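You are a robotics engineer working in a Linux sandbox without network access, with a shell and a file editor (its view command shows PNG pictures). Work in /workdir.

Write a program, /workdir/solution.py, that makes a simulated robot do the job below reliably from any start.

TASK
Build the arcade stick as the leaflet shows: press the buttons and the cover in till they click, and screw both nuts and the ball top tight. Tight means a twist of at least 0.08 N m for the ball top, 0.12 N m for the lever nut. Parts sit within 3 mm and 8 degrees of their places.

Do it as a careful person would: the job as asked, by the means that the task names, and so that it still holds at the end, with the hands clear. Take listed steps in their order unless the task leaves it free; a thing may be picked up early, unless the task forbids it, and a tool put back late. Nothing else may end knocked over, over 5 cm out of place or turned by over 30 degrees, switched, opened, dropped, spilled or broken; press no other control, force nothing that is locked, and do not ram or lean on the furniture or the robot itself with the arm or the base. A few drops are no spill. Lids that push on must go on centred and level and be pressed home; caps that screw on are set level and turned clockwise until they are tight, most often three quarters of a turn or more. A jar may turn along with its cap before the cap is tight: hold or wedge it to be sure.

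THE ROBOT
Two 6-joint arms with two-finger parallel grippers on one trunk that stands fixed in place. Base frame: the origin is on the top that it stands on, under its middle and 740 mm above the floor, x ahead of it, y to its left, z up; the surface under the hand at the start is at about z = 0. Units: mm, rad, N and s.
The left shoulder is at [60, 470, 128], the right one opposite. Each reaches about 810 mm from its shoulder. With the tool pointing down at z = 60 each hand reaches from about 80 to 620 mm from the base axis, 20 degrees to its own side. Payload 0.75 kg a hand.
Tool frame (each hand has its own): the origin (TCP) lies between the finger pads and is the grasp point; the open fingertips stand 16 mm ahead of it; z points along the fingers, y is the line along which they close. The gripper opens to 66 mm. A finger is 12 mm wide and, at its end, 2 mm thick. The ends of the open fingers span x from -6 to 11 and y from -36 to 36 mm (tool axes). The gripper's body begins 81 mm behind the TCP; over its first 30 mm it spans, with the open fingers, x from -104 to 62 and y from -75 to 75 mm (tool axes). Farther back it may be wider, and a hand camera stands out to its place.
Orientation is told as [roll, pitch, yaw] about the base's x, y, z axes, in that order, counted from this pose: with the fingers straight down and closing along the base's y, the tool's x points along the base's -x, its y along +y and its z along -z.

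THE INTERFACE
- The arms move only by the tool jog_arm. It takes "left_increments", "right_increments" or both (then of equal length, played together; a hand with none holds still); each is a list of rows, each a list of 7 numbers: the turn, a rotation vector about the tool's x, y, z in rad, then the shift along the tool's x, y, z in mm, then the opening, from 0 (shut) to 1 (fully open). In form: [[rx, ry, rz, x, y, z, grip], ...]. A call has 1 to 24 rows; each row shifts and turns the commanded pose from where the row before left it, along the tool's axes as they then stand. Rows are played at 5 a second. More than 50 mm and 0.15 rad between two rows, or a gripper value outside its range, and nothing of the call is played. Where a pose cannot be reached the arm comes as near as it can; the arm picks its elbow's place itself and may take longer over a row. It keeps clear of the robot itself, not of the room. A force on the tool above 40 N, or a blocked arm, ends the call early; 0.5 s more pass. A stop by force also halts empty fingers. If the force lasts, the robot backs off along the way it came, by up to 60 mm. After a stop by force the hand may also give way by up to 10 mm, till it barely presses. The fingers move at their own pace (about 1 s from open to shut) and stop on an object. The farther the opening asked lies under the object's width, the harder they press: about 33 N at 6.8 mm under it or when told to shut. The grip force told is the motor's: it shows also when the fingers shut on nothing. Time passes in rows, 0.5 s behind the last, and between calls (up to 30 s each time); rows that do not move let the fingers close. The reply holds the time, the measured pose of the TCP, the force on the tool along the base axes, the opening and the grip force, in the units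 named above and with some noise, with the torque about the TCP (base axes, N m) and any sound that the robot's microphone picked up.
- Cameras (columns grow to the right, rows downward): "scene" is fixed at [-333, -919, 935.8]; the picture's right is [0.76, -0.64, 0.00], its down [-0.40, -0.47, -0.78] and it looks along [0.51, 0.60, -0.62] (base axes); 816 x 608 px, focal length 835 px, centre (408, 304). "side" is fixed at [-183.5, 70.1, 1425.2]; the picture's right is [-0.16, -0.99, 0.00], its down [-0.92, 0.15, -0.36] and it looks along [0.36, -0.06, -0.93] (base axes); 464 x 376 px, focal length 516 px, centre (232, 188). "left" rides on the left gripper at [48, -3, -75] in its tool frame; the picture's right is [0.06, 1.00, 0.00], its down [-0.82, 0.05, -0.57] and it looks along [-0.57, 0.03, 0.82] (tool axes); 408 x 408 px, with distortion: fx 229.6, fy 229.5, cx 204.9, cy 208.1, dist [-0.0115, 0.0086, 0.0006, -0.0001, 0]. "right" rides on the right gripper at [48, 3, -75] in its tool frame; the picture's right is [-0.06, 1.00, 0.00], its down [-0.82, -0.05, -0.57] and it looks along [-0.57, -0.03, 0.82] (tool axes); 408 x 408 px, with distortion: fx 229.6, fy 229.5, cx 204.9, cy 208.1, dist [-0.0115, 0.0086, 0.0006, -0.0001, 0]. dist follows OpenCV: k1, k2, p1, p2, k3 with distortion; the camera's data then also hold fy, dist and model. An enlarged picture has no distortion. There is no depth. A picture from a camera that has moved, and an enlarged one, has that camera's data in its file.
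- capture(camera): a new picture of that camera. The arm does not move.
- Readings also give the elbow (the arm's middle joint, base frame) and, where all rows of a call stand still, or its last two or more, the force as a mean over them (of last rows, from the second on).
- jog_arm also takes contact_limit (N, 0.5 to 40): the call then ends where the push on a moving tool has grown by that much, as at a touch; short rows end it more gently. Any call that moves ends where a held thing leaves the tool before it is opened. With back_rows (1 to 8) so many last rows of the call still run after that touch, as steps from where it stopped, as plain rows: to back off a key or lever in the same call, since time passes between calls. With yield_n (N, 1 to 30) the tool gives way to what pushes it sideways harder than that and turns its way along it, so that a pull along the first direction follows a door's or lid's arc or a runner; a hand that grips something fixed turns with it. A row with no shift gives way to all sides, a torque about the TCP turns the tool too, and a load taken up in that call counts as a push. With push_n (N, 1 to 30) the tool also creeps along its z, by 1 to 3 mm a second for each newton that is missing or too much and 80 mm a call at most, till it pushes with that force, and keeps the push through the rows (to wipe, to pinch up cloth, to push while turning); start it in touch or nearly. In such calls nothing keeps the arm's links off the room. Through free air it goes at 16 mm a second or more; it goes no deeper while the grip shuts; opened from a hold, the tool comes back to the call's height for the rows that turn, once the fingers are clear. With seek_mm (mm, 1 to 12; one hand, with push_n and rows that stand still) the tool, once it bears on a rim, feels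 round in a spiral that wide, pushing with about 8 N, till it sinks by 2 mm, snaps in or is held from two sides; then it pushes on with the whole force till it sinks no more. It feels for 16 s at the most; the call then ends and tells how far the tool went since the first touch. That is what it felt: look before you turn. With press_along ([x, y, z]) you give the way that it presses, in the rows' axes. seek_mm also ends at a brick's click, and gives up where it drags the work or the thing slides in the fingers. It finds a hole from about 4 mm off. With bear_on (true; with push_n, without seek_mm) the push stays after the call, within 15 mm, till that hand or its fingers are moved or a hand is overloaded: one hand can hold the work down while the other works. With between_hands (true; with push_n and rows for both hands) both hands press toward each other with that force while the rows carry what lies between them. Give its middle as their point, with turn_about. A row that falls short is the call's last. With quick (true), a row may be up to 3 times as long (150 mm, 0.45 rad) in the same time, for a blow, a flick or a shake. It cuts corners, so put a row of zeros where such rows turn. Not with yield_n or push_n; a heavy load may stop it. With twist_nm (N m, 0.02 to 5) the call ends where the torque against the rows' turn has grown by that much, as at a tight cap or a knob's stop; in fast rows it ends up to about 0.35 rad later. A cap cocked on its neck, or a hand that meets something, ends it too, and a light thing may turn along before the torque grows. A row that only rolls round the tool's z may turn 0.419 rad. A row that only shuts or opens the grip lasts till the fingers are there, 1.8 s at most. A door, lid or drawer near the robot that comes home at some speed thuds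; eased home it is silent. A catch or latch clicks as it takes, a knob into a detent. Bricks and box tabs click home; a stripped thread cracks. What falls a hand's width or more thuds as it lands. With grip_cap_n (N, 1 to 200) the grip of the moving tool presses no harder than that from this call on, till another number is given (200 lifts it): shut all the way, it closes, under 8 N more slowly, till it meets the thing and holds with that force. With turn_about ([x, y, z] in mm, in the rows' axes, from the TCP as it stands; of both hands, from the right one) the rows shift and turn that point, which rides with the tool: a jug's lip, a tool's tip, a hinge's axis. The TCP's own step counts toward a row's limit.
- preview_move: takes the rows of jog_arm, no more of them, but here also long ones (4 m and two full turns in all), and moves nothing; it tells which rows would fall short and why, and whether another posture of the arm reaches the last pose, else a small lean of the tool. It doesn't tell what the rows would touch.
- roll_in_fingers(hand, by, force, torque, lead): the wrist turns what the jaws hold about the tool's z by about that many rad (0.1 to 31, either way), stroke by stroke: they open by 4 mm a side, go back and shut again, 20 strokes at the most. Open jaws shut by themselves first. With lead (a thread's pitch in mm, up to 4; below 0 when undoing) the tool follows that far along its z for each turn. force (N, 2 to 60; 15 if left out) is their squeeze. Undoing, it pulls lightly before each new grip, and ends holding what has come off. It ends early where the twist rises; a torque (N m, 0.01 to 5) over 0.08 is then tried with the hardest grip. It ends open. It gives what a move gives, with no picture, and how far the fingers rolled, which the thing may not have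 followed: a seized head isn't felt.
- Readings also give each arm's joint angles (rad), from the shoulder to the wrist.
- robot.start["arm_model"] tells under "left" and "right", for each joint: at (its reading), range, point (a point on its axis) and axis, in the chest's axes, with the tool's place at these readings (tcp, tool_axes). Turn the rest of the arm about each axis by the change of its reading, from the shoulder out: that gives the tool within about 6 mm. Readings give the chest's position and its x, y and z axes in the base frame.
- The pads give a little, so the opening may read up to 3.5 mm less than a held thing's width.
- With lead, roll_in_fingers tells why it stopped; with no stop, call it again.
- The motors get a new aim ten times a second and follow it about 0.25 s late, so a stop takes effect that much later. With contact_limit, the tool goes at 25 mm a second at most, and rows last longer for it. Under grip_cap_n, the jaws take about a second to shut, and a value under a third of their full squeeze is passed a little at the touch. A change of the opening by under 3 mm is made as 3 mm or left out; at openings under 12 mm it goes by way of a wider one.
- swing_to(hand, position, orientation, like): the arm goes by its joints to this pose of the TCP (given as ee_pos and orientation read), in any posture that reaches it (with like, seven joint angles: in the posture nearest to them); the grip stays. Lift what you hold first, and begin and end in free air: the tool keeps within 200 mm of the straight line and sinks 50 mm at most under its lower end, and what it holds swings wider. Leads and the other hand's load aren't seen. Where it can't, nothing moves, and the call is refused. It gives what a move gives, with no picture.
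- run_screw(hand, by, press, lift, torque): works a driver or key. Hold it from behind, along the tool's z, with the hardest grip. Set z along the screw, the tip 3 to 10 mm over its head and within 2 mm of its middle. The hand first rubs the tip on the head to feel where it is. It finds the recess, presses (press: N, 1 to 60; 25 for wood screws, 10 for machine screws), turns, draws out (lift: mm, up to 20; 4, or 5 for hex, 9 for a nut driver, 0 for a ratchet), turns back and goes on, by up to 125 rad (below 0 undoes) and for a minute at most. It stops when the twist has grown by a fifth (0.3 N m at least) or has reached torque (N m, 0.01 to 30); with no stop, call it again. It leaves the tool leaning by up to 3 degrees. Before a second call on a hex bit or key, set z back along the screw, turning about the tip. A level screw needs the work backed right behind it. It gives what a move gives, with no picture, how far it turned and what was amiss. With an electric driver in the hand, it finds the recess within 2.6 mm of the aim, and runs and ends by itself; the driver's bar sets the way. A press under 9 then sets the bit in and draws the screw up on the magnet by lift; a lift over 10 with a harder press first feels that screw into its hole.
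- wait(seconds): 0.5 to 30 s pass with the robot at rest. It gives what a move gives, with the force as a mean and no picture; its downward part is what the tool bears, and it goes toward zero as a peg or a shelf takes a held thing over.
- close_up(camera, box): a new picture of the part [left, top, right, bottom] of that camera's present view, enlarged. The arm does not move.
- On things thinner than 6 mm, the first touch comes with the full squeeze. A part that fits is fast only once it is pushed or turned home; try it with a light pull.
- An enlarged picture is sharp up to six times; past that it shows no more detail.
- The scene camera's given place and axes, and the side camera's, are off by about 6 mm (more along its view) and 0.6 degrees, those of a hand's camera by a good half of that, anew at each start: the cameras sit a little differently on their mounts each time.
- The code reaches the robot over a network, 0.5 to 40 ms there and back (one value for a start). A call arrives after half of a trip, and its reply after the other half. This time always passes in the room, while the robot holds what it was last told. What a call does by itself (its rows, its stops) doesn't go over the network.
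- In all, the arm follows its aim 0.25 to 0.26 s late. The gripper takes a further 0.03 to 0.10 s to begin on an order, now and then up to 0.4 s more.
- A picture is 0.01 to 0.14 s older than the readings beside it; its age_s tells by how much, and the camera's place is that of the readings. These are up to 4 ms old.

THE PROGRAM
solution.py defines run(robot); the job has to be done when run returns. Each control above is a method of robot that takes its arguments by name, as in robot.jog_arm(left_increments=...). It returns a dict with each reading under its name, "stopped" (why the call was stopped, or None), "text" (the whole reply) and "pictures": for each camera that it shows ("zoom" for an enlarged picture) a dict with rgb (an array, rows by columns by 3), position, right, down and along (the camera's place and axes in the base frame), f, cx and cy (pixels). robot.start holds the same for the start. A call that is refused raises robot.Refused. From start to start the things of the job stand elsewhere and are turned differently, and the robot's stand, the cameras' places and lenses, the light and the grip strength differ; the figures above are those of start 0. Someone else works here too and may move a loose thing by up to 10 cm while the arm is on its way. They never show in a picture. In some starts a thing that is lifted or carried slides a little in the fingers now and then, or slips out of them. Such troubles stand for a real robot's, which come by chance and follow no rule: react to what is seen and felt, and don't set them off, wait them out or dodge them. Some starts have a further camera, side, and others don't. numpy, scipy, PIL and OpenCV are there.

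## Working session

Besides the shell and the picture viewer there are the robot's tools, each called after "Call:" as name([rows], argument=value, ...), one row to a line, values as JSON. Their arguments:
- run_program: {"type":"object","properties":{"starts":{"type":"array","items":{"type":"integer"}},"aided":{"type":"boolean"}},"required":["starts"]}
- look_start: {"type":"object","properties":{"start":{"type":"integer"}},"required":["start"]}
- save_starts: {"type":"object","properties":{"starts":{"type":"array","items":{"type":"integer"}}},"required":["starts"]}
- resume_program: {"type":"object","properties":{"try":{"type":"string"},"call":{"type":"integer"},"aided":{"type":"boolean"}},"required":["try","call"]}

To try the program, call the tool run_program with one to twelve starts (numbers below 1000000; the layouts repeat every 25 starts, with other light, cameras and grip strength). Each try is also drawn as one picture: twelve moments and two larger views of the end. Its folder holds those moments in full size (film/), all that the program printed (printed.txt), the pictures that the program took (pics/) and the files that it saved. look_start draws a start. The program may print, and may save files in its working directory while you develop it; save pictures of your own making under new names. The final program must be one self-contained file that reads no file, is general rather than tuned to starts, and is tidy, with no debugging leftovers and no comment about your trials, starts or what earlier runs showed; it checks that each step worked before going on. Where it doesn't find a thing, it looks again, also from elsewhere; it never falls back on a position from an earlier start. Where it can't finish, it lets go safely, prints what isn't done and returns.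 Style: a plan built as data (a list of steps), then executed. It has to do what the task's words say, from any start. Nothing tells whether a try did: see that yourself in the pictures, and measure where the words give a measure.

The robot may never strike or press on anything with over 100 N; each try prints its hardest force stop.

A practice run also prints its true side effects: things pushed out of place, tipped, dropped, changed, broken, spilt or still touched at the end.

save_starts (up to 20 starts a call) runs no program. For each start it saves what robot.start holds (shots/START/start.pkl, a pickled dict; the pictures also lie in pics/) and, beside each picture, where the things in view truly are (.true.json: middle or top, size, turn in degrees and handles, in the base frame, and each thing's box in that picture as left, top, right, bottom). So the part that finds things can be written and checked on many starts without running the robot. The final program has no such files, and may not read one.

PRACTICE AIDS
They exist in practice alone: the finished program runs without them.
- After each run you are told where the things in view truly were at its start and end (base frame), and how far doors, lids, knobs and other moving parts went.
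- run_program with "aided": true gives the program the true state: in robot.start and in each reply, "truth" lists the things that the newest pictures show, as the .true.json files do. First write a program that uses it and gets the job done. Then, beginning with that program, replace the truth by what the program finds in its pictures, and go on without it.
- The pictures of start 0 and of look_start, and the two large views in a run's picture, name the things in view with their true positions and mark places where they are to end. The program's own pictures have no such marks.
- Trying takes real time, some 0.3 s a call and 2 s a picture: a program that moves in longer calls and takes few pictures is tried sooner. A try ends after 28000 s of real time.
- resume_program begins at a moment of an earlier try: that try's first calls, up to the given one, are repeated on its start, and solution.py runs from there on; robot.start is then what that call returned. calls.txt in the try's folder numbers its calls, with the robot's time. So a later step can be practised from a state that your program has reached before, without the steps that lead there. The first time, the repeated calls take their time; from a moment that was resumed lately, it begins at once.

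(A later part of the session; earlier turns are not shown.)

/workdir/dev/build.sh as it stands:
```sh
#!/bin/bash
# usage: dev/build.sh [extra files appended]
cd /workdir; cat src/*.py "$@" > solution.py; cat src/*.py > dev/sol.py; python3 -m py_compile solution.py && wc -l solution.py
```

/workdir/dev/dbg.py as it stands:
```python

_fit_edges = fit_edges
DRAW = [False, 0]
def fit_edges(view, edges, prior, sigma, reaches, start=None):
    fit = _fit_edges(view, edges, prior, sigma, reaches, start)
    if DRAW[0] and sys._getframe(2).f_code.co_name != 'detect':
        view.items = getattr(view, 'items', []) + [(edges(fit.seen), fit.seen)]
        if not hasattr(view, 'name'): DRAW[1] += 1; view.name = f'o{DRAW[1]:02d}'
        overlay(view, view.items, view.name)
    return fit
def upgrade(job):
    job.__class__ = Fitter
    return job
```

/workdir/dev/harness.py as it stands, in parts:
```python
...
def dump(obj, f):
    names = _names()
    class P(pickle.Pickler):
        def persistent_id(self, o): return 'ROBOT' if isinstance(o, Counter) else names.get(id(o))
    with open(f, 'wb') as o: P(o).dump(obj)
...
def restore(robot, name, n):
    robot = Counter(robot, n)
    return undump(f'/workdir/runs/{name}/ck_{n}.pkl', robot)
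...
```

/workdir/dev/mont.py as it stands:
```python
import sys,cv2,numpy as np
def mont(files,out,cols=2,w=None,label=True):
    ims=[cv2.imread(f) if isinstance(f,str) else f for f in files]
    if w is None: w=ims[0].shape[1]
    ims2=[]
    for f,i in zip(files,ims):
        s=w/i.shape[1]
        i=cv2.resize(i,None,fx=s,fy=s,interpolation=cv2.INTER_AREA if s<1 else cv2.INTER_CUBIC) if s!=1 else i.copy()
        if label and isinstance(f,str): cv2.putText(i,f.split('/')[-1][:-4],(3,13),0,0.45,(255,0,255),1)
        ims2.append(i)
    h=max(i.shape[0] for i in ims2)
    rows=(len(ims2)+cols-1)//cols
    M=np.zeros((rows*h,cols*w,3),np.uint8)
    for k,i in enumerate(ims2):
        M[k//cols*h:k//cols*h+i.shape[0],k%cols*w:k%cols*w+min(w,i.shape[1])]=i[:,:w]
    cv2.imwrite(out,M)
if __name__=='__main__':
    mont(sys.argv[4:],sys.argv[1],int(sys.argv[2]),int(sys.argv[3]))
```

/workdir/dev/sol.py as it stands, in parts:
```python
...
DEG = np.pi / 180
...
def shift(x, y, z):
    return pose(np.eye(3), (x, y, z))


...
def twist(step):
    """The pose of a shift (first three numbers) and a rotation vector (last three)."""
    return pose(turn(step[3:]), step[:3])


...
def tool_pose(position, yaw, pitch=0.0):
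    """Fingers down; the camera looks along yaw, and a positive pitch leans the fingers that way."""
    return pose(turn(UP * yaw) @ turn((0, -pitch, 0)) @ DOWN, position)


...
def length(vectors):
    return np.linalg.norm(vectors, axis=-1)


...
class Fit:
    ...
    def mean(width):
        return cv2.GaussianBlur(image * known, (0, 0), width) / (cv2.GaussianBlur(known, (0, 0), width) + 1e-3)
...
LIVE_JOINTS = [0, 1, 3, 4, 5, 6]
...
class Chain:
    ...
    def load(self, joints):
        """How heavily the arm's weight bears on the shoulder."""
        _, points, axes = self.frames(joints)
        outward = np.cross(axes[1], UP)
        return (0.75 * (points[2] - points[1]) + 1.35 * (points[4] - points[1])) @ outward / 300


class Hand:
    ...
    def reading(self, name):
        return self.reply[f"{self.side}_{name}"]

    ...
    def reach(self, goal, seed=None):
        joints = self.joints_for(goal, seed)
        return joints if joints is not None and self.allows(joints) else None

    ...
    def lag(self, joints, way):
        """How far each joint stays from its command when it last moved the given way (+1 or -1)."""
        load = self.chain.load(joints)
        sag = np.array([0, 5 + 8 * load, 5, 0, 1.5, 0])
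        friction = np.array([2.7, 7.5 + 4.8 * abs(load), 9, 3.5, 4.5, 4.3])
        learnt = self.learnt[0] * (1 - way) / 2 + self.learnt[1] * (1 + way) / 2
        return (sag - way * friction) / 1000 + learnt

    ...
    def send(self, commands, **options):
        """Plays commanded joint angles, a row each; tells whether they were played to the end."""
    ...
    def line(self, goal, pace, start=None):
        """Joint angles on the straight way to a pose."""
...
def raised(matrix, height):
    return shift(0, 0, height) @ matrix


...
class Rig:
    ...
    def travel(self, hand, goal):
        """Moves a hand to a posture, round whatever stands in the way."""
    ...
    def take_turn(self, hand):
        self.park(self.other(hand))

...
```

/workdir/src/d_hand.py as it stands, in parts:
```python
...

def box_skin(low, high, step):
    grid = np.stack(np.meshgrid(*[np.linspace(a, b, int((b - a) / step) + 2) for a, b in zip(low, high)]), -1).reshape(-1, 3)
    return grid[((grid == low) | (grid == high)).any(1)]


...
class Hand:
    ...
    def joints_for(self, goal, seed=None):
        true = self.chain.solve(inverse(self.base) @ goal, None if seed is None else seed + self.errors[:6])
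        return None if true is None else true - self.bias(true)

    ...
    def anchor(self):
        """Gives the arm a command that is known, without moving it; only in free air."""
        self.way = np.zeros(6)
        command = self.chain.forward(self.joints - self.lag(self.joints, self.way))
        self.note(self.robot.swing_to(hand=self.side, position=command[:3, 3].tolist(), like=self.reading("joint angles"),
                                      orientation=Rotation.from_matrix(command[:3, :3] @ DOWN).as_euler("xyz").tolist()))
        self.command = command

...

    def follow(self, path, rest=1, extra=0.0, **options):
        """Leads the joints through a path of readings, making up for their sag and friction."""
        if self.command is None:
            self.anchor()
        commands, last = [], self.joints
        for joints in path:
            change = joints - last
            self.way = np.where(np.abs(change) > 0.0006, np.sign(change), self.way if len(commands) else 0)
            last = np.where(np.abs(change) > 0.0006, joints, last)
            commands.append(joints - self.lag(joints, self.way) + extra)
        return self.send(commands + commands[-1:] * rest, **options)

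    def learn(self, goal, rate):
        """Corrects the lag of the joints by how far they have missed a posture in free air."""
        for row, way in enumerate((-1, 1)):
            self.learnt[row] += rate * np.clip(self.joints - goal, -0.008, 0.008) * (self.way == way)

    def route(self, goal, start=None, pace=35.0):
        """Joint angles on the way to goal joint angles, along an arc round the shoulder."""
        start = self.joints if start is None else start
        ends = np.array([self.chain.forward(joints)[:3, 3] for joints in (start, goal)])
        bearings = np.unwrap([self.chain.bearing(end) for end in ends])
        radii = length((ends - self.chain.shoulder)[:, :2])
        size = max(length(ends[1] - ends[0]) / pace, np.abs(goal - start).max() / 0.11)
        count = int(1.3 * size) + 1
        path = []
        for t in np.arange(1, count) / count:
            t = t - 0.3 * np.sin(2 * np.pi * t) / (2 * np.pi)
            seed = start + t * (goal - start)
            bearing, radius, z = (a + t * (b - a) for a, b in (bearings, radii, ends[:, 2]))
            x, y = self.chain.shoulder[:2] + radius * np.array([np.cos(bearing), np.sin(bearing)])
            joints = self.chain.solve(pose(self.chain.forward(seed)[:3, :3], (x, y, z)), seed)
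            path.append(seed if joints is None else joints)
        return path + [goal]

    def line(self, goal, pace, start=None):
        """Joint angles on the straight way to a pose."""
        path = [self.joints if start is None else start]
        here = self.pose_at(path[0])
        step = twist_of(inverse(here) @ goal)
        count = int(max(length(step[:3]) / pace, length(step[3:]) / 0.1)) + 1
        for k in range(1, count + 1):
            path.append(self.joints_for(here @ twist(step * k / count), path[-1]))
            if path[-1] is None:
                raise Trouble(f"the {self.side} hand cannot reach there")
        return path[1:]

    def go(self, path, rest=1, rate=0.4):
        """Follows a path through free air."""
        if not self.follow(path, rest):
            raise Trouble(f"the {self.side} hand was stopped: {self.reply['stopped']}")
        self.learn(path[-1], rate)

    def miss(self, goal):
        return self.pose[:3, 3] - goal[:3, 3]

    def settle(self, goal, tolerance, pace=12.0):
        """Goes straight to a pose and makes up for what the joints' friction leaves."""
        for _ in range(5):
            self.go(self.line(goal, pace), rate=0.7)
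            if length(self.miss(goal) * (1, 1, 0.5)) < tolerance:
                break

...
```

```bash
cd /workdir/runs/014_start0; cut -c1-330 trace.txt | sed -n '5,49p'; python3 ../../dev/mont.py ../../v/a.png 3 600 o0[1-6].png; ls pics | tail -5
```

```text
89 close_up {'camera': 'right', 'box': [84, 10, 324, 250]}
90 jog_arm right rows=6 p=[286.4, -307.1, 32.4] F=[0.3, -0.1, 2.3] w=46.1 g=0.0 stop=None ["right joints allow a turn about the tool's z of: [3.142, -2.793]"]
91 jog_arm right rows=1 p=[286.0, -306.8, 32.3] F=[-0.2, -0.1, -0.5] w=46.1 g=0.1 stop=None ["right joints allow a turn about the tool's z of: [3.142, -2.793]"]
92 jog_arm right rows=2 p=[285.9, -306.4, 32.7] F=[-2.4, -0.3, -0.5] w=31.9 g=32.6 stop=None ["right joints allow a turn about the tool's z of: [3.142, -2.793]"]
93 jog_arm right rows=6 p=[285.7, -306.2, 82.4] F=[-0.3, 0.4, -3.7] w=31.9 g=33.1 stop=None ["right joints allow a turn about the tool's z of: [3.142, -2.793]"]
94 close_up {'camera': 'right', 'box': [84, 10, 324, 250]}
95 jog_arm right rows=21 p=[231.4, -9.3, 114.9] F=[-2.0, -5.0, -1.2] w=31.9 g=33.3 stop=None ["right joints allow a turn about the tool's z of: [4.363, -1.571]"]
96 capture {'camera': 'right'}
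97 jog_arm right rows=5 p=[229.5, -6.9, 86.5] F=[-0.7, 0.9, 2.4] w=31.9 g=32.9 stop=None ["right joints allow a turn about the tool's z of: [4.363, -1.571]"]
98 jog_arm right rows=2 p=[231.0, -7.8, 85.7] F=[2.4, 6.0, 0.5] w=31.9 g=33.2 stop=None ["right joints allow a turn about the tool's z of: [4.363, -1.571]"]
99 jog_arm right rows=2 p=[230.6, -9.2, 82.8] F=[3.0, 6.5, -0.2] w=31.9 g=32.7 stop=None ["right joints allow a turn about the tool's z of: [4.363, -1.571]"]
100 jog_arm right rows=2 p=[231.3, -9.1, 85.0] F=[-0.3, 0.8, -2.1] w=31.9 g=33.2 stop=None ["right joints allow a turn about the tool's z of: [4.363, -1.571]"]
101 jog_arm right rows=2 p=[230.3, -8.6, 85.5] F=[1.8, 3.4, 1.0] w=31.9 g=32.9 stop=None ["right joints allow a turn about the tool's z of: [4.363, -1.571]"]
102 capture {'camera': 'right'}
103 jog_arm right rows=2 p=[230.4, -9.2, 83.8] F=[3.0, 6.4, 0.2] w=31.9 g=33.2 stop=None ["right joints allow a turn about the tool's z of: [4.363, -1.571]"]
104 jog_arm right rows=2 p=[232.2, -9.5, 83.9] F=[-0.7, -2.1, -1.5] w=31.9 g=32.7 stop=None ["right joints allow a turn about the tool's z of: [4.363, -1.571]"]
105 jog_arm right rows=2 p=[232.1, -9.5, 84.2] F=[0.3, -0.5, -2.5] w=31.9 g=32.6 stop=None ["right joints allow a turn about the tool's z of: [4.363, -1.571]"]
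106 jog_arm right rows=2 p=[230.0, -9.1, 84.5] F=[0.3, 0.4, -1.3] w=31.9 g=33.0 stop=None ["right joints allow a turn about the tool's z of: [4.363, -1.571]"]
107 jog_arm right rows=2 p=[229.8, -9.5, 85.1] F=[-1.7, -4.5, -1.6] w=31.9 g=33.0 stop=None ["right joints allow a turn about the tool's z of: [4.363, -1.571]"]
108 capture {'camera': 'right'}
109 jog_arm right rows=4 p=[229.1, -9.8, 79.3] F=[1.8, 4.5, 1.1] w=31.9 g=33.3 stop=None ["right joints allow a turn about the tool's z of: [4.363, -1.571]"]
110 jog_arm right rows=3 p=[230.3, -9.6, 76.1] F=[-0.9, 0.1, 1.6] w=31.9 g=33.4 stop=None ["right joints allow a turn about the tool's z of: [4.363, -1.571]"]
111 jog_arm right rows=3 p=[229.8, -9.7, 70.8] F=[1.5, 1.8, 2.2] w=31.9 g=32.6 stop=None ["right joints allow a turn about the tool's z of: [4.363, -1.571]"]
112 jog_arm right rows=2 p=[230.3, -9.5, 69.8] F=[-1.2, -3.4, 2.7] w=31.9 g=33.1 stop=None ["right joints allow a turn about the tool's z of: [4.363, -1.571]"]
113 close_up {'camera': 'right', 'box': [84, 10, 324, 250]}
114 jog_arm right rows=4 p=[231.0, -8.7, 70.2] F=[-1.8, -4.2, 1.7] w=40.0 g=0.2 stop=None ["right joints allow a turn about the tool's z of: [4.363, -1.571]"]
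115 close_up {'camera': 'right', 'box': [84, 10, 324, 250]}
116 jog_arm right rows=4 p=[231.9, -6.9, 102.0] F=[0.6, 0.2, -2.5] w=39.7 g=0.0 stop=None ["right joints allow a turn about the tool's z of: [4.363, -1.571]"]
117 close_up {'camera': 'right', 'box': [84, 10, 324, 250]}
118 jog_arm right rows=5 p=[232.1, -6.9, 104.7] F=[1.1, 3.8, -1.0] w=0.0 g=26.1 stop=None ["right joints allow a turn about the tool's z of: [4.363, -1.571]"]
119 jog_arm right rows=2 p=[233.4, -7.6, 101.0] F=[-3.0, -5.1, -0.7] w=0.0 g=26.4 stop=None ["right joints allow a turn about the tool's z of: [4.363, -1.571]"]
120 jog_arm right rows=2 p=[230.5, -7.5, 99.7] F=[2.5, 5.8, 1.2] w=0.0 g=25.8 stop=None ["right joints allow a turn about the tool's z of: [4.363, -1.571]"]
121 jog_arm right rows=2 p=[231.2, -8.3, 99.2] F=[1.2, 7.2, 0.6] w=0.0 g=26.1 stop=None ["right joints allow a turn about the tool's z of: [4.363, -1.571]"]
122 jog_arm right rows=2 p=[231.5, -9.9, 97.7] F=[2.3, 6.4, 0.1] w=0.0 g=25.6 stop=None ["right joints allow a turn about the tool's z of: [4.363, -1.571]"]
123 jog_arm right rows=5 p=[231.2, -11.1, 90.4] F=[0.0, -0.5, 2.3] w=0.0 g=25.3 stop=None ["right joints allow a turn about the tool's z of: [4.363, -1.571]"]
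124 jog_arm right rows=4 p=[232.1, -8.3, 88.0] F=[-1.8, -5.7, -0.6] w=0.0 g=25.8 stop=None ["right joints allow a turn about the tool's z of: [4.363, -1.571]"]
125 jog_arm right rows=4 p=[230.7, -10.0, 80.9] F=[0.5, 1.6, 1.9] w=0.0 g=25.9 stop=None ["right joints allow a turn about the tool's z of: [4.363, -1.571]"]
126 jog_arm right rows=3 p=[230.9, -10.0, 79.6] F=[-2.2, -6.2, 2.6] w=0.0 g=24.8 stop=None ["right joints allow a turn about the tool's z of: [4.363, -1.571]"]
127 jog_arm right rows=4 p=[231.1, -9.5, 79.3] F=[-0.9, 0.8, 14.8] w=0.0 g=25.4 stop=None ["right joints allow a turn about the tool's z of: [4.363, -1.571]"]
128 jog_arm right rows=5 p=[231.1, -9.5, 79.3] F=[-0.8, -1.7, 17.0] w=0.0 g=26.3 stop=None ["right joints allow a turn about the tool's z of: [4.363, -1.571]"]
129 jog_arm right rows=7 p=[230.8, -10.0, 78.5] F=[-3.5, -8.8, 22.4] w=0.0 g=26.1 stop=None ["right joints allow a turn about the tool's z of: [4.363, -1.571]", 'heard: snap']
130 jog_arm right rows=8 p=[230.8, -10.2, 78.4] F=[-3.9, -10.6, 26.6] w=0.0 g=25.7 stop=None ["right joints allow a turn about the tool's z of: [4.363, -1.571]"]
131 jog_arm right rows=6 p=[231.4, -9.6, 121.1] F=[-0.1, -0.5, -2.2] w=0.0 g=25.5 stop=None ["right joints allow a turn about the tool's z of: [4.363, -1.571]"]
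132 jog_arm right rows=4 p=[231.7, -9.2, 123.2] F=[1.2, 2.8, -1.6] w=66.1 g=0.1 stop=None ["right joints allow a turn about the tool's z of: [4.363, -1.571]"]
133 close_up {'camera': 'right', 'box': [84, 10, 324, 250]}
135_zoom.png
137_zoom.json
137_zoom.png
156_zoom.json
156_zoom.png
```

View /workdir/v/a.png

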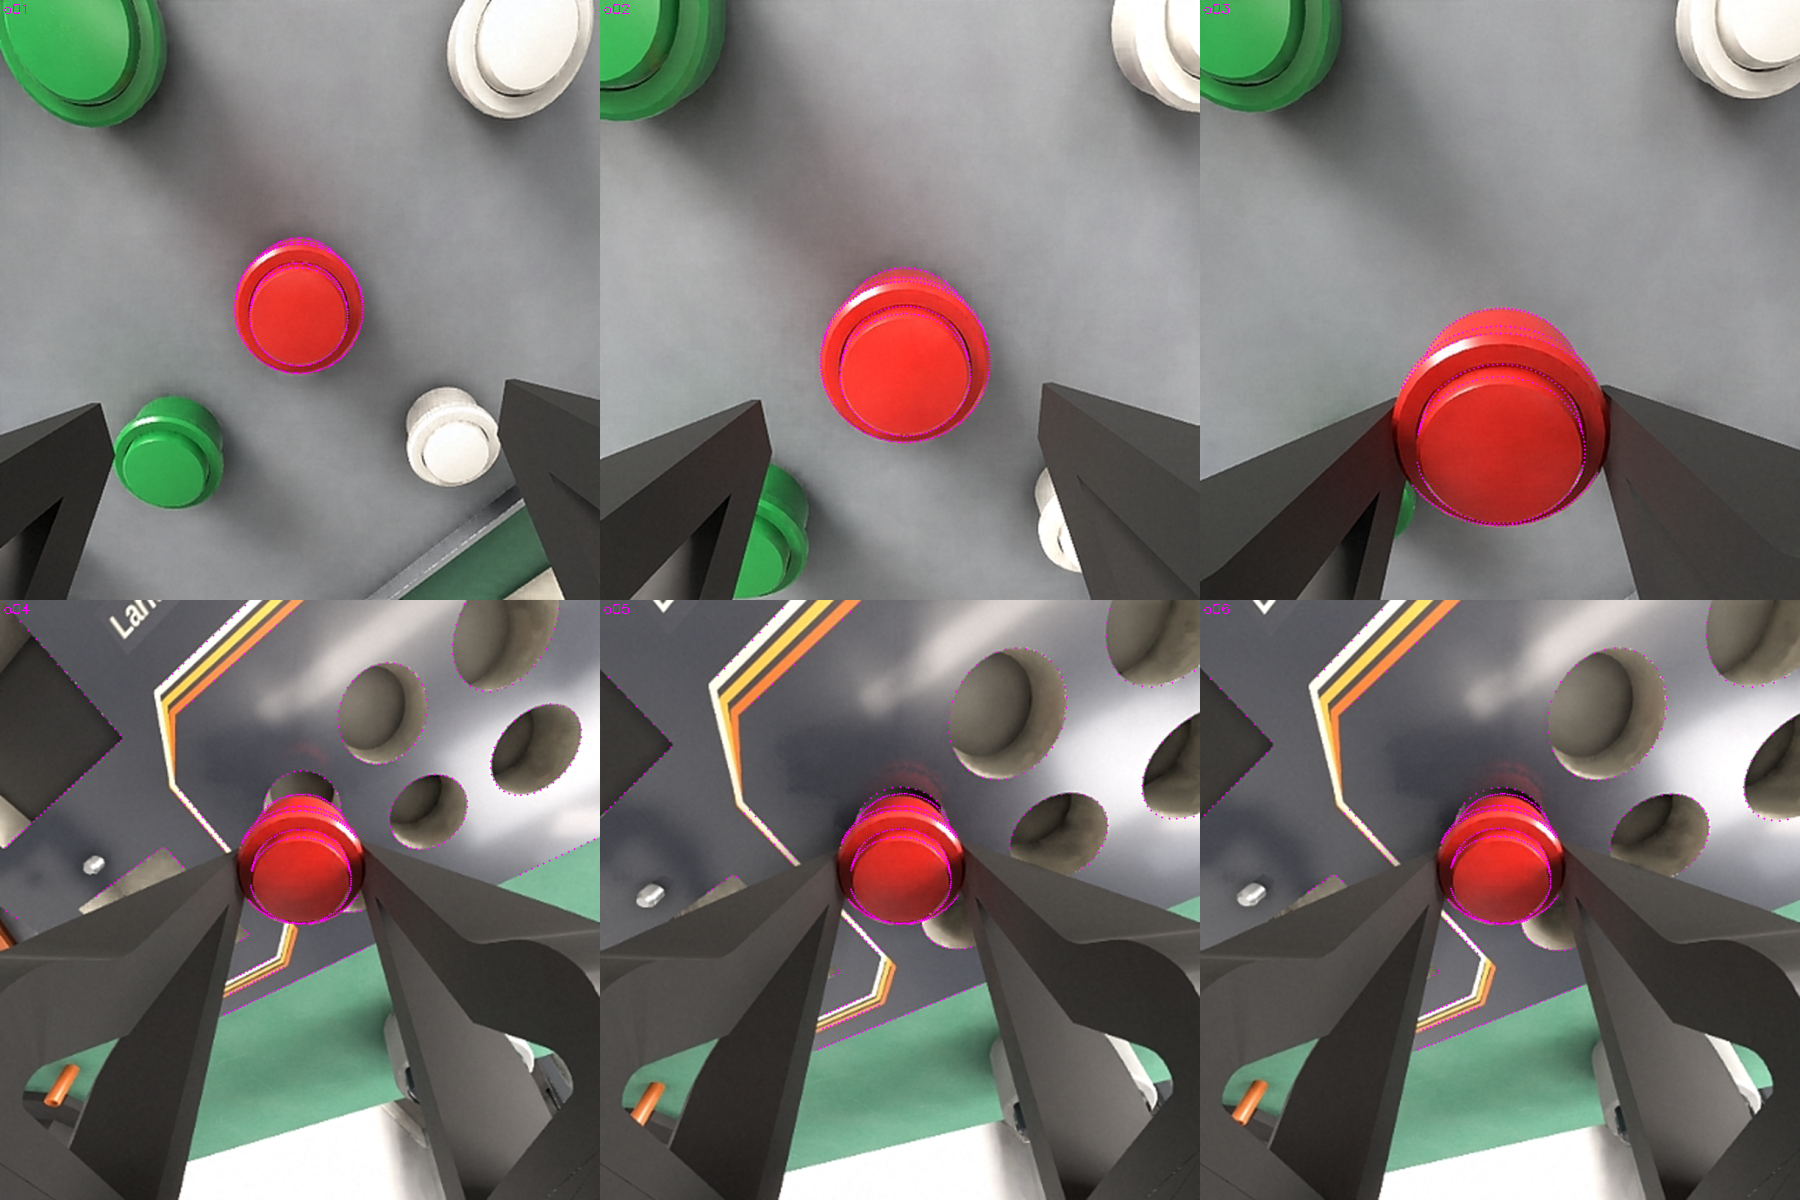

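```bash
cd /workdir
cat > dev/x6.py <<'E'
def run(robot):
    job = upgrade(restore(robot, '013_start0', 84))
    L, R = job.hands; hand = L
    job.take_turn(L)
    job.travel(L, L.reach(tool_pose((250, 70, 110), -150 * DEG)))
    q0 = L.joints.copy(); log = []
    fr = np.array([2.7, 15, 9, 3.5, 4.5, 4.3]) / 1000
    mid = L.lag(q0, np.zeros(6))
    def step(u, hold):
        c = q0 - mid + u * fr
        for k in range(hold):
            L.send([c]); log.append((L.reply['clock'], c, L.joints.copy(), np.array(L.reading('joint angles'))[LIVE_JOINTS], L.reading('force')))
    step(-3, 1); step(3, 8)
    for u in np.arange(2.5, -1.6, -.5): step(u, 2)
    step(-1.5, 4)
    for u in np.arange(-1, 2.1, .5): step(u, 1)
    step(1, 5); step(-4, 1); step(-3, 5); step(4, 1); step(3, 3)
    rs = np.random.RandomState(0)
    for k in range(30): step(rs.uniform(-2.5, 2.5, 6), 1)
    pickle.dump((q0, mid, log), open('log.pkl', 'wb'))
E
dev/build.sh dev/harness.py dev/dbg.py dev/x6.py
```

```text
1376 solution.py
```

Call:
resume_program(try="013_start0", call=84)

```text
start 0: the program ran to its end; ended at 191 s after 86 calls; force stops 0; side effects: none; picture: runs/015_start0/film.png
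truly, at the start (base frame, mm): arcade stick case middle [252.0, -15.0, 29.0], turned -89.0 degrees; lever unit middle [278.0, 341.0, 39.0], turned -19.0 degrees; shaft sleeve middle [131.0, 324.0, 16.0], turned 77.0 degrees; dust disc middle [397.0, 357.0, 9.0], turned 13.0 degrees; encoder board middle [589.0, 285.0, 7.0], turned 24.0 degrees; large push button middle [284.0, -310.0, 17.0], turned -90.0 degrees; large push button middle [424.0, 29.0, 13.0], turned -159.0 degrees; large push button middle [233.0, -511.0, 13.0], turned -64.0 degrees; large push button middle [442.0, -487.0, 13.0], turned -73.0 degrees; large push button middle [270.0, -382.0, 17.0], turned -151.0 degrees; large push button middle [346.0, -310.0, 17.0], turned -90.0 degrees; large push button middle [411.0, -180.0, 13.0], turned -135.0 degrees; large push button middle [423.0, -329.0, 17.0], turned 91.0 degrees; small push button middle [124.0, -200.0, 13.0], turned 149.0 degrees; small push button middle [284.0, -248.0, 17.0], turned -90.0 degrees; small push button middle [211.0, -312.0, 17.0], turned -130.0 degrees
truly, at the end (base frame, mm): arcade stick case middle [252.0, -15.0, 29.0], turned -89.0 degrees; lever unit middle [278.0, 341.0, 39.0], turned -19.0 degrees; shaft sleeve middle [131.0, 324.0, 16.0], turned 77.0 degrees; dust disc middle [397.0, 357.0, 9.0], turned 13.0 degrees; encoder board middle [589.0, 285.0, 7.0], turned 24.0 degrees; large push button middle [284.0, -310.0, 17.0], turned -90.0 degrees; large push button middle [424.0, 29.0, 13.0], turned -159.0 degrees; large push button middle [233.0, -511.0, 13.0], turned -64.0 degrees; large push button middle [442.0, -487.0, 13.0], turned -73.0 degrees; large push button middle [270.0, -382.0, 17.0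], turned -151.0 degrees; large push button middle [346.0, -310.0, 17.0], turned -90.0 degrees; large push button middle [411.0, -180.0, 13.0], turned -135.0 degrees; large push button middle [423.0, -329.0, 17.0], turned 91.0 degrees; small push button middle [124.0, -200.0, 13.0], turned 149.0 degrees; small push button middle [284.0, -248.0, 17.0], turned -90.0 degrees; small push button middle [211.0, -312.0, 17.0], turned -130.0 degrees
```

```bash
cd /workdir; cat > dev/j1.py <<'E'
import pickle,numpy as np,cv2
q0,mid,log=pickle.load(open('runs/015_start0/log.pkl','rb'))
t=np.array([l[0] for l in log]); c=(np.array([l[1] for l in log])+mid-q0)*1000; q=(np.array([l[2] for l in log])-q0)*1000; r=(np.array([l[3] for l in log])-q0)*1000
im=np.full((6*200,1700,3),255,np.uint8)
for j in range(6):
    s=90/np.abs(c[:,j]).max(); X=lambda k:int(10+k*20); Y=lambda v:int(200*j+100-v*s)
    for g in range(-60,61,5):
        if abs(g*s)<98: cv2.line(im,(0,Y(g)),(1700,Y(g)),(225,225,225) if g else (150,150,150))
    for k in range(len(t)):
        cv2.line(im,(X(k)-20,Y(c[k,j])),(X(k),Y(c[k,j])),(255,0,0),2); cv2.circle(im,(X(k),Y(q[k,j])),3,(0,0,255),-1); cv2.circle(im,(X(k),Y(r[k,j])),1,(0,150,0),-1)
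cv2.imwrite('v/a.png',im); print(mid*1000, np.diff(t)[:5])
E
python3 dev/j1.py
```

```text
[ 1.21955683e-02  2.06797633e+01  7.73990427e+00 -1.30346073e+00
 -1.56460431e+00  1.82570205e+00] [0.9 0.7 0.7 0.7 0.7]
```

View /workdir/v/a.png

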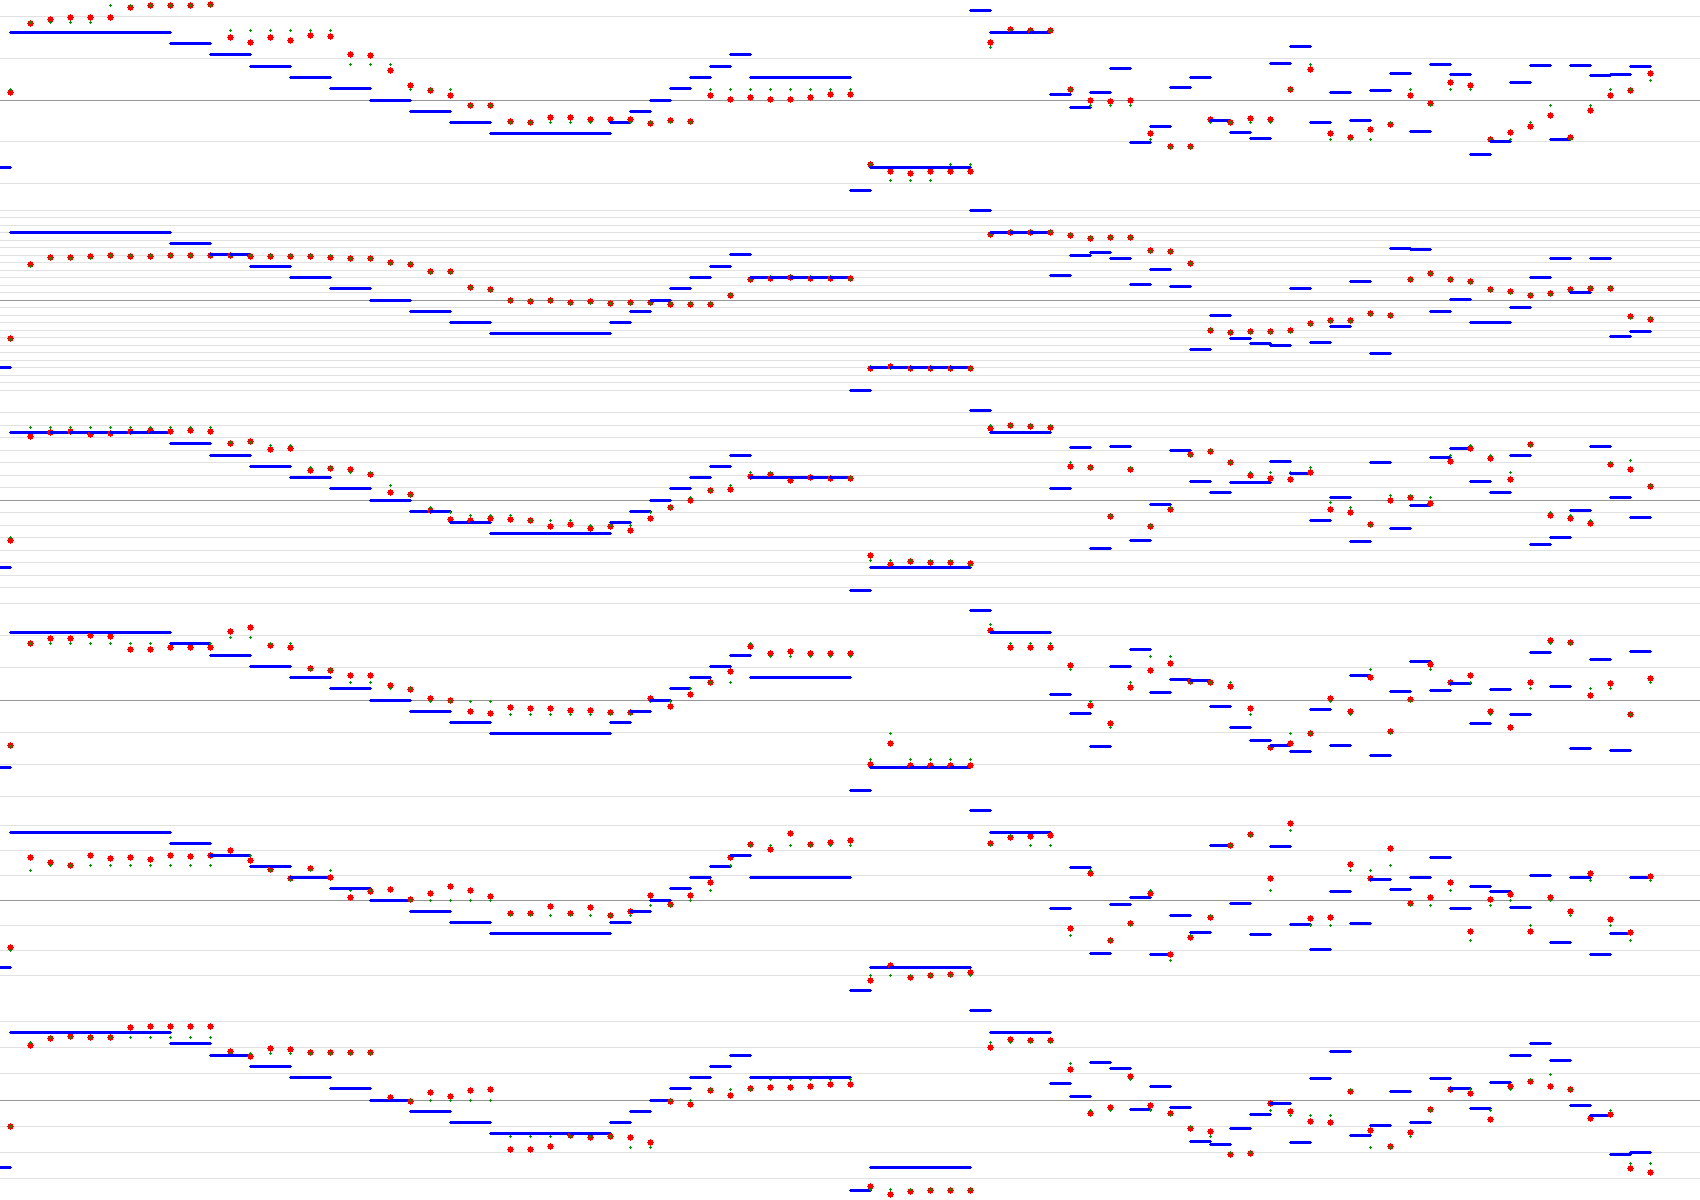

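```bash
cd /workdir; cat >> dev/j1.py <<'E'
np.set_printoptions(precision=1,suppress=True,linewidth=200)
for k in list(range(0,12))+list(range(22,31))+list(range(36,54)): print(k,c[k],q[k],r[k],log[k][4])
E
python3 dev/j1.py
```

```text
[ 1.21955683e-02  2.06797633e+01  7.73990427e+00 -1.30346073e+00
 -1.56460431e+00  1.82570205e+00] [0.9 0.7 0.7 0.7 0.7]
0 [ -8.1 -45.  -27.  -10.5 -13.5 -12.9] [  0.9 -25.8 -16.3  -7.   -9.5  -5.1] [  1.3 -26.7 -15.2  -7.3 -10.1  -5.1] [0.3, -0.1, -1.7]
1 [ 8.1 45.  27.  10.5 13.5 12.9] [ 9.2 23.6 25.5  8.8  8.5 10.5] [ 9.3 22.3 28.8  8.7  5.9 10.9] [0.5, -1.2, 1.7]
2 [ 8.1 45.  27.  10.5 13.5 12.9] [ 9.7 28.2 26.9  9.6  7.5 11.8] [ 9.3 27.3 28.8  8.7  6.9 11.9] [-0.4, 0.8, 0.3]
3 [ 8.1 45.  27.  10.5 13.5 12.9] [ 9.9 28.3 27.4  9.6  6.9 12.1] [ 9.3 27.3 28.8  8.7  6.9 11.9] [-1.0, 1.5, 1.3]
4 [ 8.1 45.  27.  10.5 13.5 12.9] [ 9.9 29.2 26.3 10.   9.  11.9] [ 9.3 27.3 28.8  8.7  6.9 11.9] [-0.5, 0.7, 0.3]
5 [ 8.1 45.  27.  10.5 13.5 12.9] [ 9.9 29.5 26.7 10.   8.4 11.9] [11.3 29.3 28.8  8.7  6.9 11.9] [-0.3, 1.2, 0.4]
6 [ 8.1 45.  27.  10.5 13.5 12.9] [11.1 29.1 27.2  7.9  8.5 13.8] [11.3 29.3 28.8  8.7  6.9 11.9] [0.2, 1.2, 0.8]
7 [ 8.1 45.  27.  10.5 13.5 12.9] [11.3 29.1 27.6  7.9  8.1 14. ] [11.3 29.3 28.8  8.7  6.9 11.9] [0.0, 1.3, -0.3]
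8 [ 8.1 45.  27.  10.5 13.5 12.9] [11.4 29.4 27.5  8.1  8.9 14. ] [11.3 29.3 28.8  8.7  6.9 11.9] [-1.4, 1.3, 0.8]
9 [ 6.8 37.5 22.5  8.8 11.2 10.8] [11.4 29.5 27.7  8.1  8.7 14. ] [11.3 29.3 28.8  8.7  6.9 11.9] [-1.5, 1.5, -0.3]
10 [ 6.8 37.5 22.5  8.8 11.2 10.8] [11.5 29.8 27.2  8.1  8.8 14.1] [11.3 29.3 28.8  8.7  6.9 11.9] [-1.2, 1.9, -0.2]
11 [ 5.4 30.  18.   7.   9.   8.6] [ 7.5 29.7 22.7 10.6  9.9  9.3] [ 8.3 29.3 22.8  9.7  8.9  8.9] [-1.6, 3.8, -1.1]
22 [-1.3 -7.5 -4.5 -1.8 -2.3 -2.2] [ 0.5 19.  -7.6 -0.   2.8  0.7] [ 1.3 18.3 -5.2 -0.3 -0.1 -0.1] [1.0, -0.6, -3.2]
23 [ -2.7 -15.   -9.   -3.5  -4.5  -4.3] [-0.7  8.4 -8.  -1.8  1.9  1.8] [-0.7  8.3 -6.2 -0.3 -0.1 -0.1] [0.7, -0.4, -1.6]
24 [ -2.7 -15.   -9.   -3.5  -4.5  -4.3] [-0.7  7.2 -7.5 -2.1  0.7  1.9] [-0.7  6.3 -6.2 -0.3 -0.1 -0.1] [0.1, -1.4, -1.4]
25 [ -4.1 -22.5 -13.5  -5.3  -6.8  -6.5] [-2.6 -0.7 -7.7 -1.2 -2.8 -9.5] [-2.7 -0.7 -6.2 -2.3 -3.1 -7.1] [-0.6, -0.9, -1.1]
26 [ -4.1 -22.5 -13.5  -5.3  -6.8  -6.5] [-2.7 -1.2 -8.2 -1.3 -2.7 -9.5] [-2.7 -0.7 -8.2 -2.3 -3.1 -7.1] [0.4, 0.3, -2.3]
27 [ -4.1 -22.5 -13.5  -5.3  -6.8  -6.5] [ -2.1  -0.4 -10.4  -1.3  -1.3  -8.9] [-2.7 -0.7 -8.2 -2.3 -3.1 -7.1] [-0.1, -0.4, -2.5]
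28 [ -4.1 -22.5 -13.5  -5.3  -6.8  -6.5] [-2.1 -1.5 -9.7 -1.7 -2.8 -6.8] [-2.7 -2.7 -8.2 -2.3 -3.1 -7.1] [-0.1, -0.9, -1.7]
29 [ -4.1 -22.5 -13.5  -5.3  -6.8  -6.5] [ -2.4  -1.2 -11.2  -1.7  -1.6  -7.2] [ -2.7  -2.7 -10.2  -2.3  -3.1  -7.1] [0.7, -1.0, -2.2]
30 [ -4.1 -22.5 -13.5  -5.3  -6.8  -6.5] [ -2.4  -2.3 -10.5  -2.   -3.2  -7.1] [ -2.7  -2.7 -10.2  -2.3  -3.1  -7.1] [0.7, -1.5, -1.6]
36 [ 4.1 22.5 13.5  5.3  6.8  6.5] [0.1 3.  4.1 4.4 8.5 1. ] [1.3 3.3 5.8 2.7 6.9 1.9] [0.7, 0.3, 0.6]
37 [ 5.4 30.  18.   7.   9.   8.6] [ 0.3 13.6  9.5  8.3 11.1  2.3] [ 1.3 13.3 10.8  8.7 10.9  1.9] [0.0, -0.3, 0.0]
38 [ 2.7 15.   9.   3.5  4.5  4.3] [ 0.  14.2 10.   7.2 10.2  2.3] [ 1.3 15.3 10.8  6.7 10.9  3.9] [0.1, 1.8, -1.0]
39 [ 2.7 15.   9.   3.5  4.5  4.3] [ 0.1 15.2  7.9  7.5 13.4  2.3] [ 1.3 15.3  8.8  6.7 10.9  3.9] [-0.3, 2.1, 0.0]
40 [ 2.7 15.   9.   3.5  4.5  4.3] [ 0.3 14.1  9.2  7.2 11.1  2.6] [ 1.3 15.3  8.8  6.7 10.9  3.9] [-0.1, 1.5, -0.7]
41 [ 2.7 15.   9.   3.5  4.5  4.3] [ 0.6 14.2  8.7  7.2 11.5  2.9] [ 1.3 15.3  8.8  6.7 10.9  3.9] [0.2, 1.3, -0.7]
42 [ 2.7 15.   9.   3.5  4.5  4.3] [ 0.6 14.1  8.5  7.2 11.8  2.9] [ 1.3 13.3  8.8  6.7 10.9  3.9] [-0.7, 1.0, -0.9]
43 [-10.8 -60.  -36.  -14.  -18.  -17.2] [ -7.7 -45.6 -22.2 -10.1 -16.  -16.4] [ -7.7 -44.7 -24.2  -9.3 -15.1 -17.1] [-0.3, -0.5, -1.4]
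44 [ -8.1 -45.  -27.  -10.5 -13.5 -12.9] [ -8.6 -44.5 -25.6  -6.7 -13.1 -18.1] [ -9.7 -45.7 -24.2  -5.3 -15.1 -17.1] [0.7, -0.9, 0.1]
45 [ -8.1 -45.  -27.  -10.5 -13.5 -12.9] [ -8.8 -45.6 -24.8 -10.2 -15.4 -17.5] [ -9.7 -45.7 -24.2  -9.3 -15.1 -17.1] [0.2, 1.6, -0.8]
46 [ -8.1 -45.  -27.  -10.5 -13.5 -12.9] [ -8.6 -45.8 -24.8 -10.2 -15.2 -17.3] [ -9.7 -45.7 -24.2  -9.3 -15.1 -17.1] [1.4, 0.0, -0.8]
47 [ -8.1 -45.  -27.  -10.5 -13.5 -12.9] [ -8.6 -45.8 -25.1 -10.2 -14.9 -17.4] [ -7.7 -45.7 -24.2  -9.3 -15.1 -17.1] [-0.1, -0.2, -0.6]
48 [ -8.1 -45.  -27.  -10.5 -13.5 -12.9] [ -8.6 -45.9 -25.3 -10.2 -14.6 -17.4] [ -7.7 -45.7 -26.2  -9.3 -15.1 -17.1] [0.5, 0.0, -0.4]
49 [10.8 60.  36.  14.  18.  17.2] [ 7.  43.6 28.7 10.8 11.3 10. ] [ 6.3 43.3 29.8 11.7 10.9 10.9] [0.0, 0.4, 1.8]
50 [ 8.1 45.  27.  10.5 13.5 12.9] [ 8.5 44.7 29.9  8.2 12.4 11.5] [ 8.3 45.3 29.8  8.7 12.9 10.9] [-1.1, 0.1, -0.8]
51 [ 8.1 45.  27.  10.5 13.5 12.9] [ 8.4 45.2 29.2  8.2 12.6 11.4] [ 8.3 45.3 29.8  8.7 10.9 10.9] [0.7, 0.2, -0.1]
52 [ 8.1 45.  27.  10.5 13.5 12.9] [ 8.4 45.  29.1  8.2 12.9 11.4] [ 8.3 45.3 29.8  8.7 10.9 10.9] [1.0, 0.7, -1.3]
53 [ 0.7 16.1  4.6  0.8 -1.7  3.1] [ 1.2 43.3 13.2  5.4 -5.6  5.7] [ 1.3 43.3 14.8  4.7 -7.1  6.9] [1.0, -1.1, -2.1]
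```

```bash
cd /workdir
python3 - <<'E'
s=open('src/d_hand.py').read()
i=s.index("    def follow(self"); j=s.index("    def learn(self")
s=s[:i]+'''    def follow(self, path, rest=0, extra=0.0, **options):
        """Leads the joints through a path of readings, making up for their sag and friction."""
        if self.command is None:
            self.anchor()
        path = np.array([self.joints] + list(path))
        commands = []
        for k, joints in enumerate(path):
            change = path[min(k + 2, len(path) - 1)] - path[max(k - 2, 0)]
            self.way = np.where(np.abs(change) > 0.0007, np.sign(change), self.way if k else 0)
            commands.append(joints - self.lag(joints, self.way) + extra)
        return self.send(commands + commands[-1:] * rest, **options)

'''+s[j:]
s=s.replace('''        count = int(max(length(step[:3]) / pace, length(step[3:]) / 0.1)) + 1
        for k in range(1, count + 1):
            path.append(self.joints_for(here @ twist(step * k / count), path[-1]))''','''        for t in eased(max(length(step[:3]) / pace, length(step[3:]) / 0.1)):
            path.append(self.joints_for(here @ twist(step * t), path[-1]))''')
s=s.replace('''        count = int(1.3 * size) + 1
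        path = []
        for t in np.arange(1, count) / count:
            t = t - 0.3 * np.sin(2 * np.pi * t) / (2 * np.pi)
''','''        path = []
        for t in eased(size)[:-1]:
''')
s=s.replace('''def box_skin(''','''def eased(rows):
    """Shares of a move, row by row, that start and end it gently."""
    speeds = np.convolve(np.ones(max(int(rows + 1), 3)), (1, 2, 1))
    return np.cumsum(speeds) / speeds.sum()


def box_skin(''')
s=s.replace("def go(self, path, rest=1, rate=0.4):","def go(self, path, rest=0, rate=0.3):").replace("self.go(self.line(goal, pace), rate=0.7)","self.go(self.line(goal, pace))")
open('src/d_hand.py','w').write(s)
E
cat > dev/x6.py <<'E'
def run(robot):
    job = upgrade(restore(robot, '013_start0', 84))
    rs = np.random.RandomState(0)
    for hand, p, yaw in ((job.hands[1], (250, -30), 45), (job.hands[0], (250, 70), -150)):
        job.take_turn(hand); hand.learnt *= 0
        base = tool_pose((*p, 100), yaw * DEG)
        job.travel(hand, hand.reach(raised(base, 40))); print('travel', hand.miss(raised(base, 40)))
        for k in range(5):
            goal = shift(*rs.uniform(-8, 8, 2), 0) @ base; out = []
            for g, pace in ((raised(goal, 30), 12), (goal, 8), (goal, 8), (goal, 8), (raised(goal, -5), 2), (raised(goal, -15), 3)):
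                hand.go(hand.line(g, pace)); out.append(str(np.round(hand.miss(g), 1)))
            print(' '.join(out))
        print(hand.learnt * 1000)
E
dev/build.sh dev/harness.py dev/dbg.py dev/x6.py
```

```text
1372 solution.py
```

Call:
resume_program(try="013_start0", call=84)

```text
start 0: the program ran to its end; ended at 247 s after 65 calls; force stops 0; side effects: none; picture: runs/016_start0/film.png
truly, at the start (base frame, mm): arcade stick case middle [252.0, -15.0, 29.0], turned -89.0 degrees; lever unit middle [278.0, 341.0, 39.0], turned -19.0 degrees; shaft sleeve middle [131.0, 324.0, 16.0], turned 77.0 degrees; dust disc middle [397.0, 357.0, 9.0], turned 13.0 degrees; encoder board middle [589.0, 285.0, 7.0], turned 24.0 degrees; large push button middle [284.0, -310.0, 17.0], turned -90.0 degrees; large push button middle [424.0, 29.0, 13.0], turned -159.0 degrees; large push button middle [233.0, -511.0, 13.0], turned -64.0 degrees; large push button middle [442.0, -487.0, 13.0], turned -73.0 degrees; large push button middle [270.0, -382.0, 17.0], turned -151.0 degrees; large push button middle [346.0, -310.0, 17.0], turned -90.0 degrees; large push button middle [411.0, -180.0, 13.0], turned -135.0 degrees; large push button middle [423.0, -329.0, 17.0], turned 91.0 degrees; small push button middle [124.0, -200.0, 13.0], turned 149.0 degrees; small push button middle [284.0, -248.0, 17.0], turned -90.0 degrees; small push button middle [211.0, -312.0, 17.0], turned -130.0 degrees
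truly, at the end (base frame, mm): arcade stick case middle [252.0, -15.0, 29.0], turned -89.0 degrees; lever unit middle [278.0, 341.0, 39.0], turned -19.0 degrees; shaft sleeve middle [131.0, 324.0, 16.0], turned 77.0 degrees; dust disc middle [397.0, 357.0, 9.0], turned 13.0 degrees; encoder board middle [589.0, 285.0, 7.0], turned 24.0 degrees; large push button middle [284.0, -310.0, 17.0], turned -90.0 degrees; large push button middle [424.0, 29.0, 13.0], turned -159.0 degrees; large push button middle [233.0, -511.0, 13.0], turned -64.0 degrees; large push button middle [442.0, -487.0, 13.0], turned -73.0 degrees; large push button middle [270.0, -382.0, 17.0], turned -151.0 degrees; large push button middle [346.0, -310.0, 17.0], turned -90.0 degrees; large push button middle [411.0, -180.0, 13.0], turned -135.0 degrees; large push button middle [423.0, -329.0, 17.0], turned 91.0 degrees; small push button middle [124.0, -200.0, 13.0], turned 149.0 degrees; small push button middle [284.0, -248.0, 17.0], turned -90.0 degrees; small push button middle [211.0, -312.0, 17.0], turned -130.0 degrees
travel [2.5  1.1  1.21]
[-0.7 -0.2  1.6] [-0.8  0.2  0.7] [0.1 0.5 0.6] [-0.5  0.1  0.3] [0.  0.3 0.8] [-0.7  0.7  0.1]
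[ 0.8 -1.3  1. ] [-0.   0.7 -0.1] [-0.4 -0.8 -0.1] [1.  1.1 2.5] [-1.2  0.1 -1.1] [-1.1  0.   0.8]
[ 0.1  0.8 -0.1] [-0.9  0.7  1.2] [-0.9 -1.5 -1.4] [-0.9 -2.  -1.4] [-0.6 -1.5 -2.6] [-0.2  1.4  1.1]
[-0.3  1.1  0.9] [-1.   1.1  1.9] [-0.1 -1.2  0. ] [ 1.8  1.6 -0.5] [1.8 0.8 2.7] [-0.2  0.4  1.8]
[ 0.  -0.3  0.1] [-0.6  0.7 -0.1] [ 0.2 -0.9 -0.8] [ 0.4 -0.1  0. ] [-0.6  0.3 -0.4] [-0.2  0.3 -0.4]
[[-1.11 -1.9  -5.06  0.12 -0.18 -0.45]
 [-0.48 -1.06  0.79  2.48  1.09  0.97]]
travel [2.48 0.5  3.18]
[-1.2  1.9 -0.5] [0.1 0.7 0.2] [ 0.2 -0.1 -0.4] [-0.7 -1.   0.3] [ 0.7 -0.1 -0.9] [ 0.1  1.  -0.3]
[-0.8  1.4  0.2] [-0.2  0.6  0.6] [-0.   0.  -0.6] [-0.1  0.1 -0.3] [ 1.   0.4 -2.9] [-0.1  0.5 -0.1]
[-0.2  0.5  2.2] [-0.2 -0.8  1.1] [ 0.1 -0.6  0.2] [-0.2  0.2 -0.4] [0.  1.  0.6] [-0.4 -0.9 -0.8]
[ 0.1  0.3 -0.3] [ 0.8 -0.8 -0.4] [ 0.3 -0.1 -1.3] [-0.  -0.7  1.3] [ 0.6 -0.  -0.2] [-0.1  0.7 -0.4]
[-1.1  1.  -0.2] [-0.5  0.2  1.4] [-0.7  0.4 -0.2] [ 0.2 -0.1 -1. ] [ 0.3  1.1 -1.7] [ 0.2 -0.2 -0.1]
[[ 0.2  -4.37  3.05 -4.39 -3.09 -0.66]
 [ 0.16 -1.8   4.65  0.93 -3.5   1.38]]
```

```bash
cd /workdir; cat > dev/x6.py <<'E'
def run(robot):
    job = upgrade(restore(robot, '013_start0', 84))
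    rs = np.random.RandomState(0); log = []
    hand = job.hands[1]
    job.take_turn(hand); hand.learnt *= 0
    base = tool_pose((250, -30, 100), 45 * DEG)
    job.travel(hand, hand.reach(raised(base, 10)))
    for mode, amps in enumerate(([], np.linspace(2, .3, 8), np.linspace(1.6, .4, 14), np.repeat(np.linspace(1.6, .5, 6), 2))):
        out = []
        for k in range(16):
            goal = shift(*rs.uniform(-2, 2, 3)) @ base
            path = hand.line(goal, 8); q = path[-1]; q0 = hand.joints
            mid = hand.lag(q, np.zeros(6)); fr = mid - hand.lag(q, np.ones(6))
            if mode == 0:
                hand.follow(path); c = q - hand.lag(q, hand.way)
            else:
                signs = (-1) ** (np.arange(len(amps)) // (2 if mode == 3 else 1))
                hand.send([p - mid for p in path[1::2]] + [q - mid + a * s * fr for a, s in zip(amps, signs)] + [q - mid]); c = q - mid
            out.append(np.r_[hand.miss(goal), (np.array(hand.reading('joint angles'))[LIVE_JOINTS] - q) * 1000]); log.append((mode, q0, q, c, hand.joints))
        out = np.array(out); print(mode, 'mean', out.mean(0), 'std', out.std(0))
    pickle.dump(log, open('log.pkl', 'wb'))
E
dev/build.sh dev/harness.py dev/dbg.py dev/x6.py
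```

```text
1380 solution.py
```

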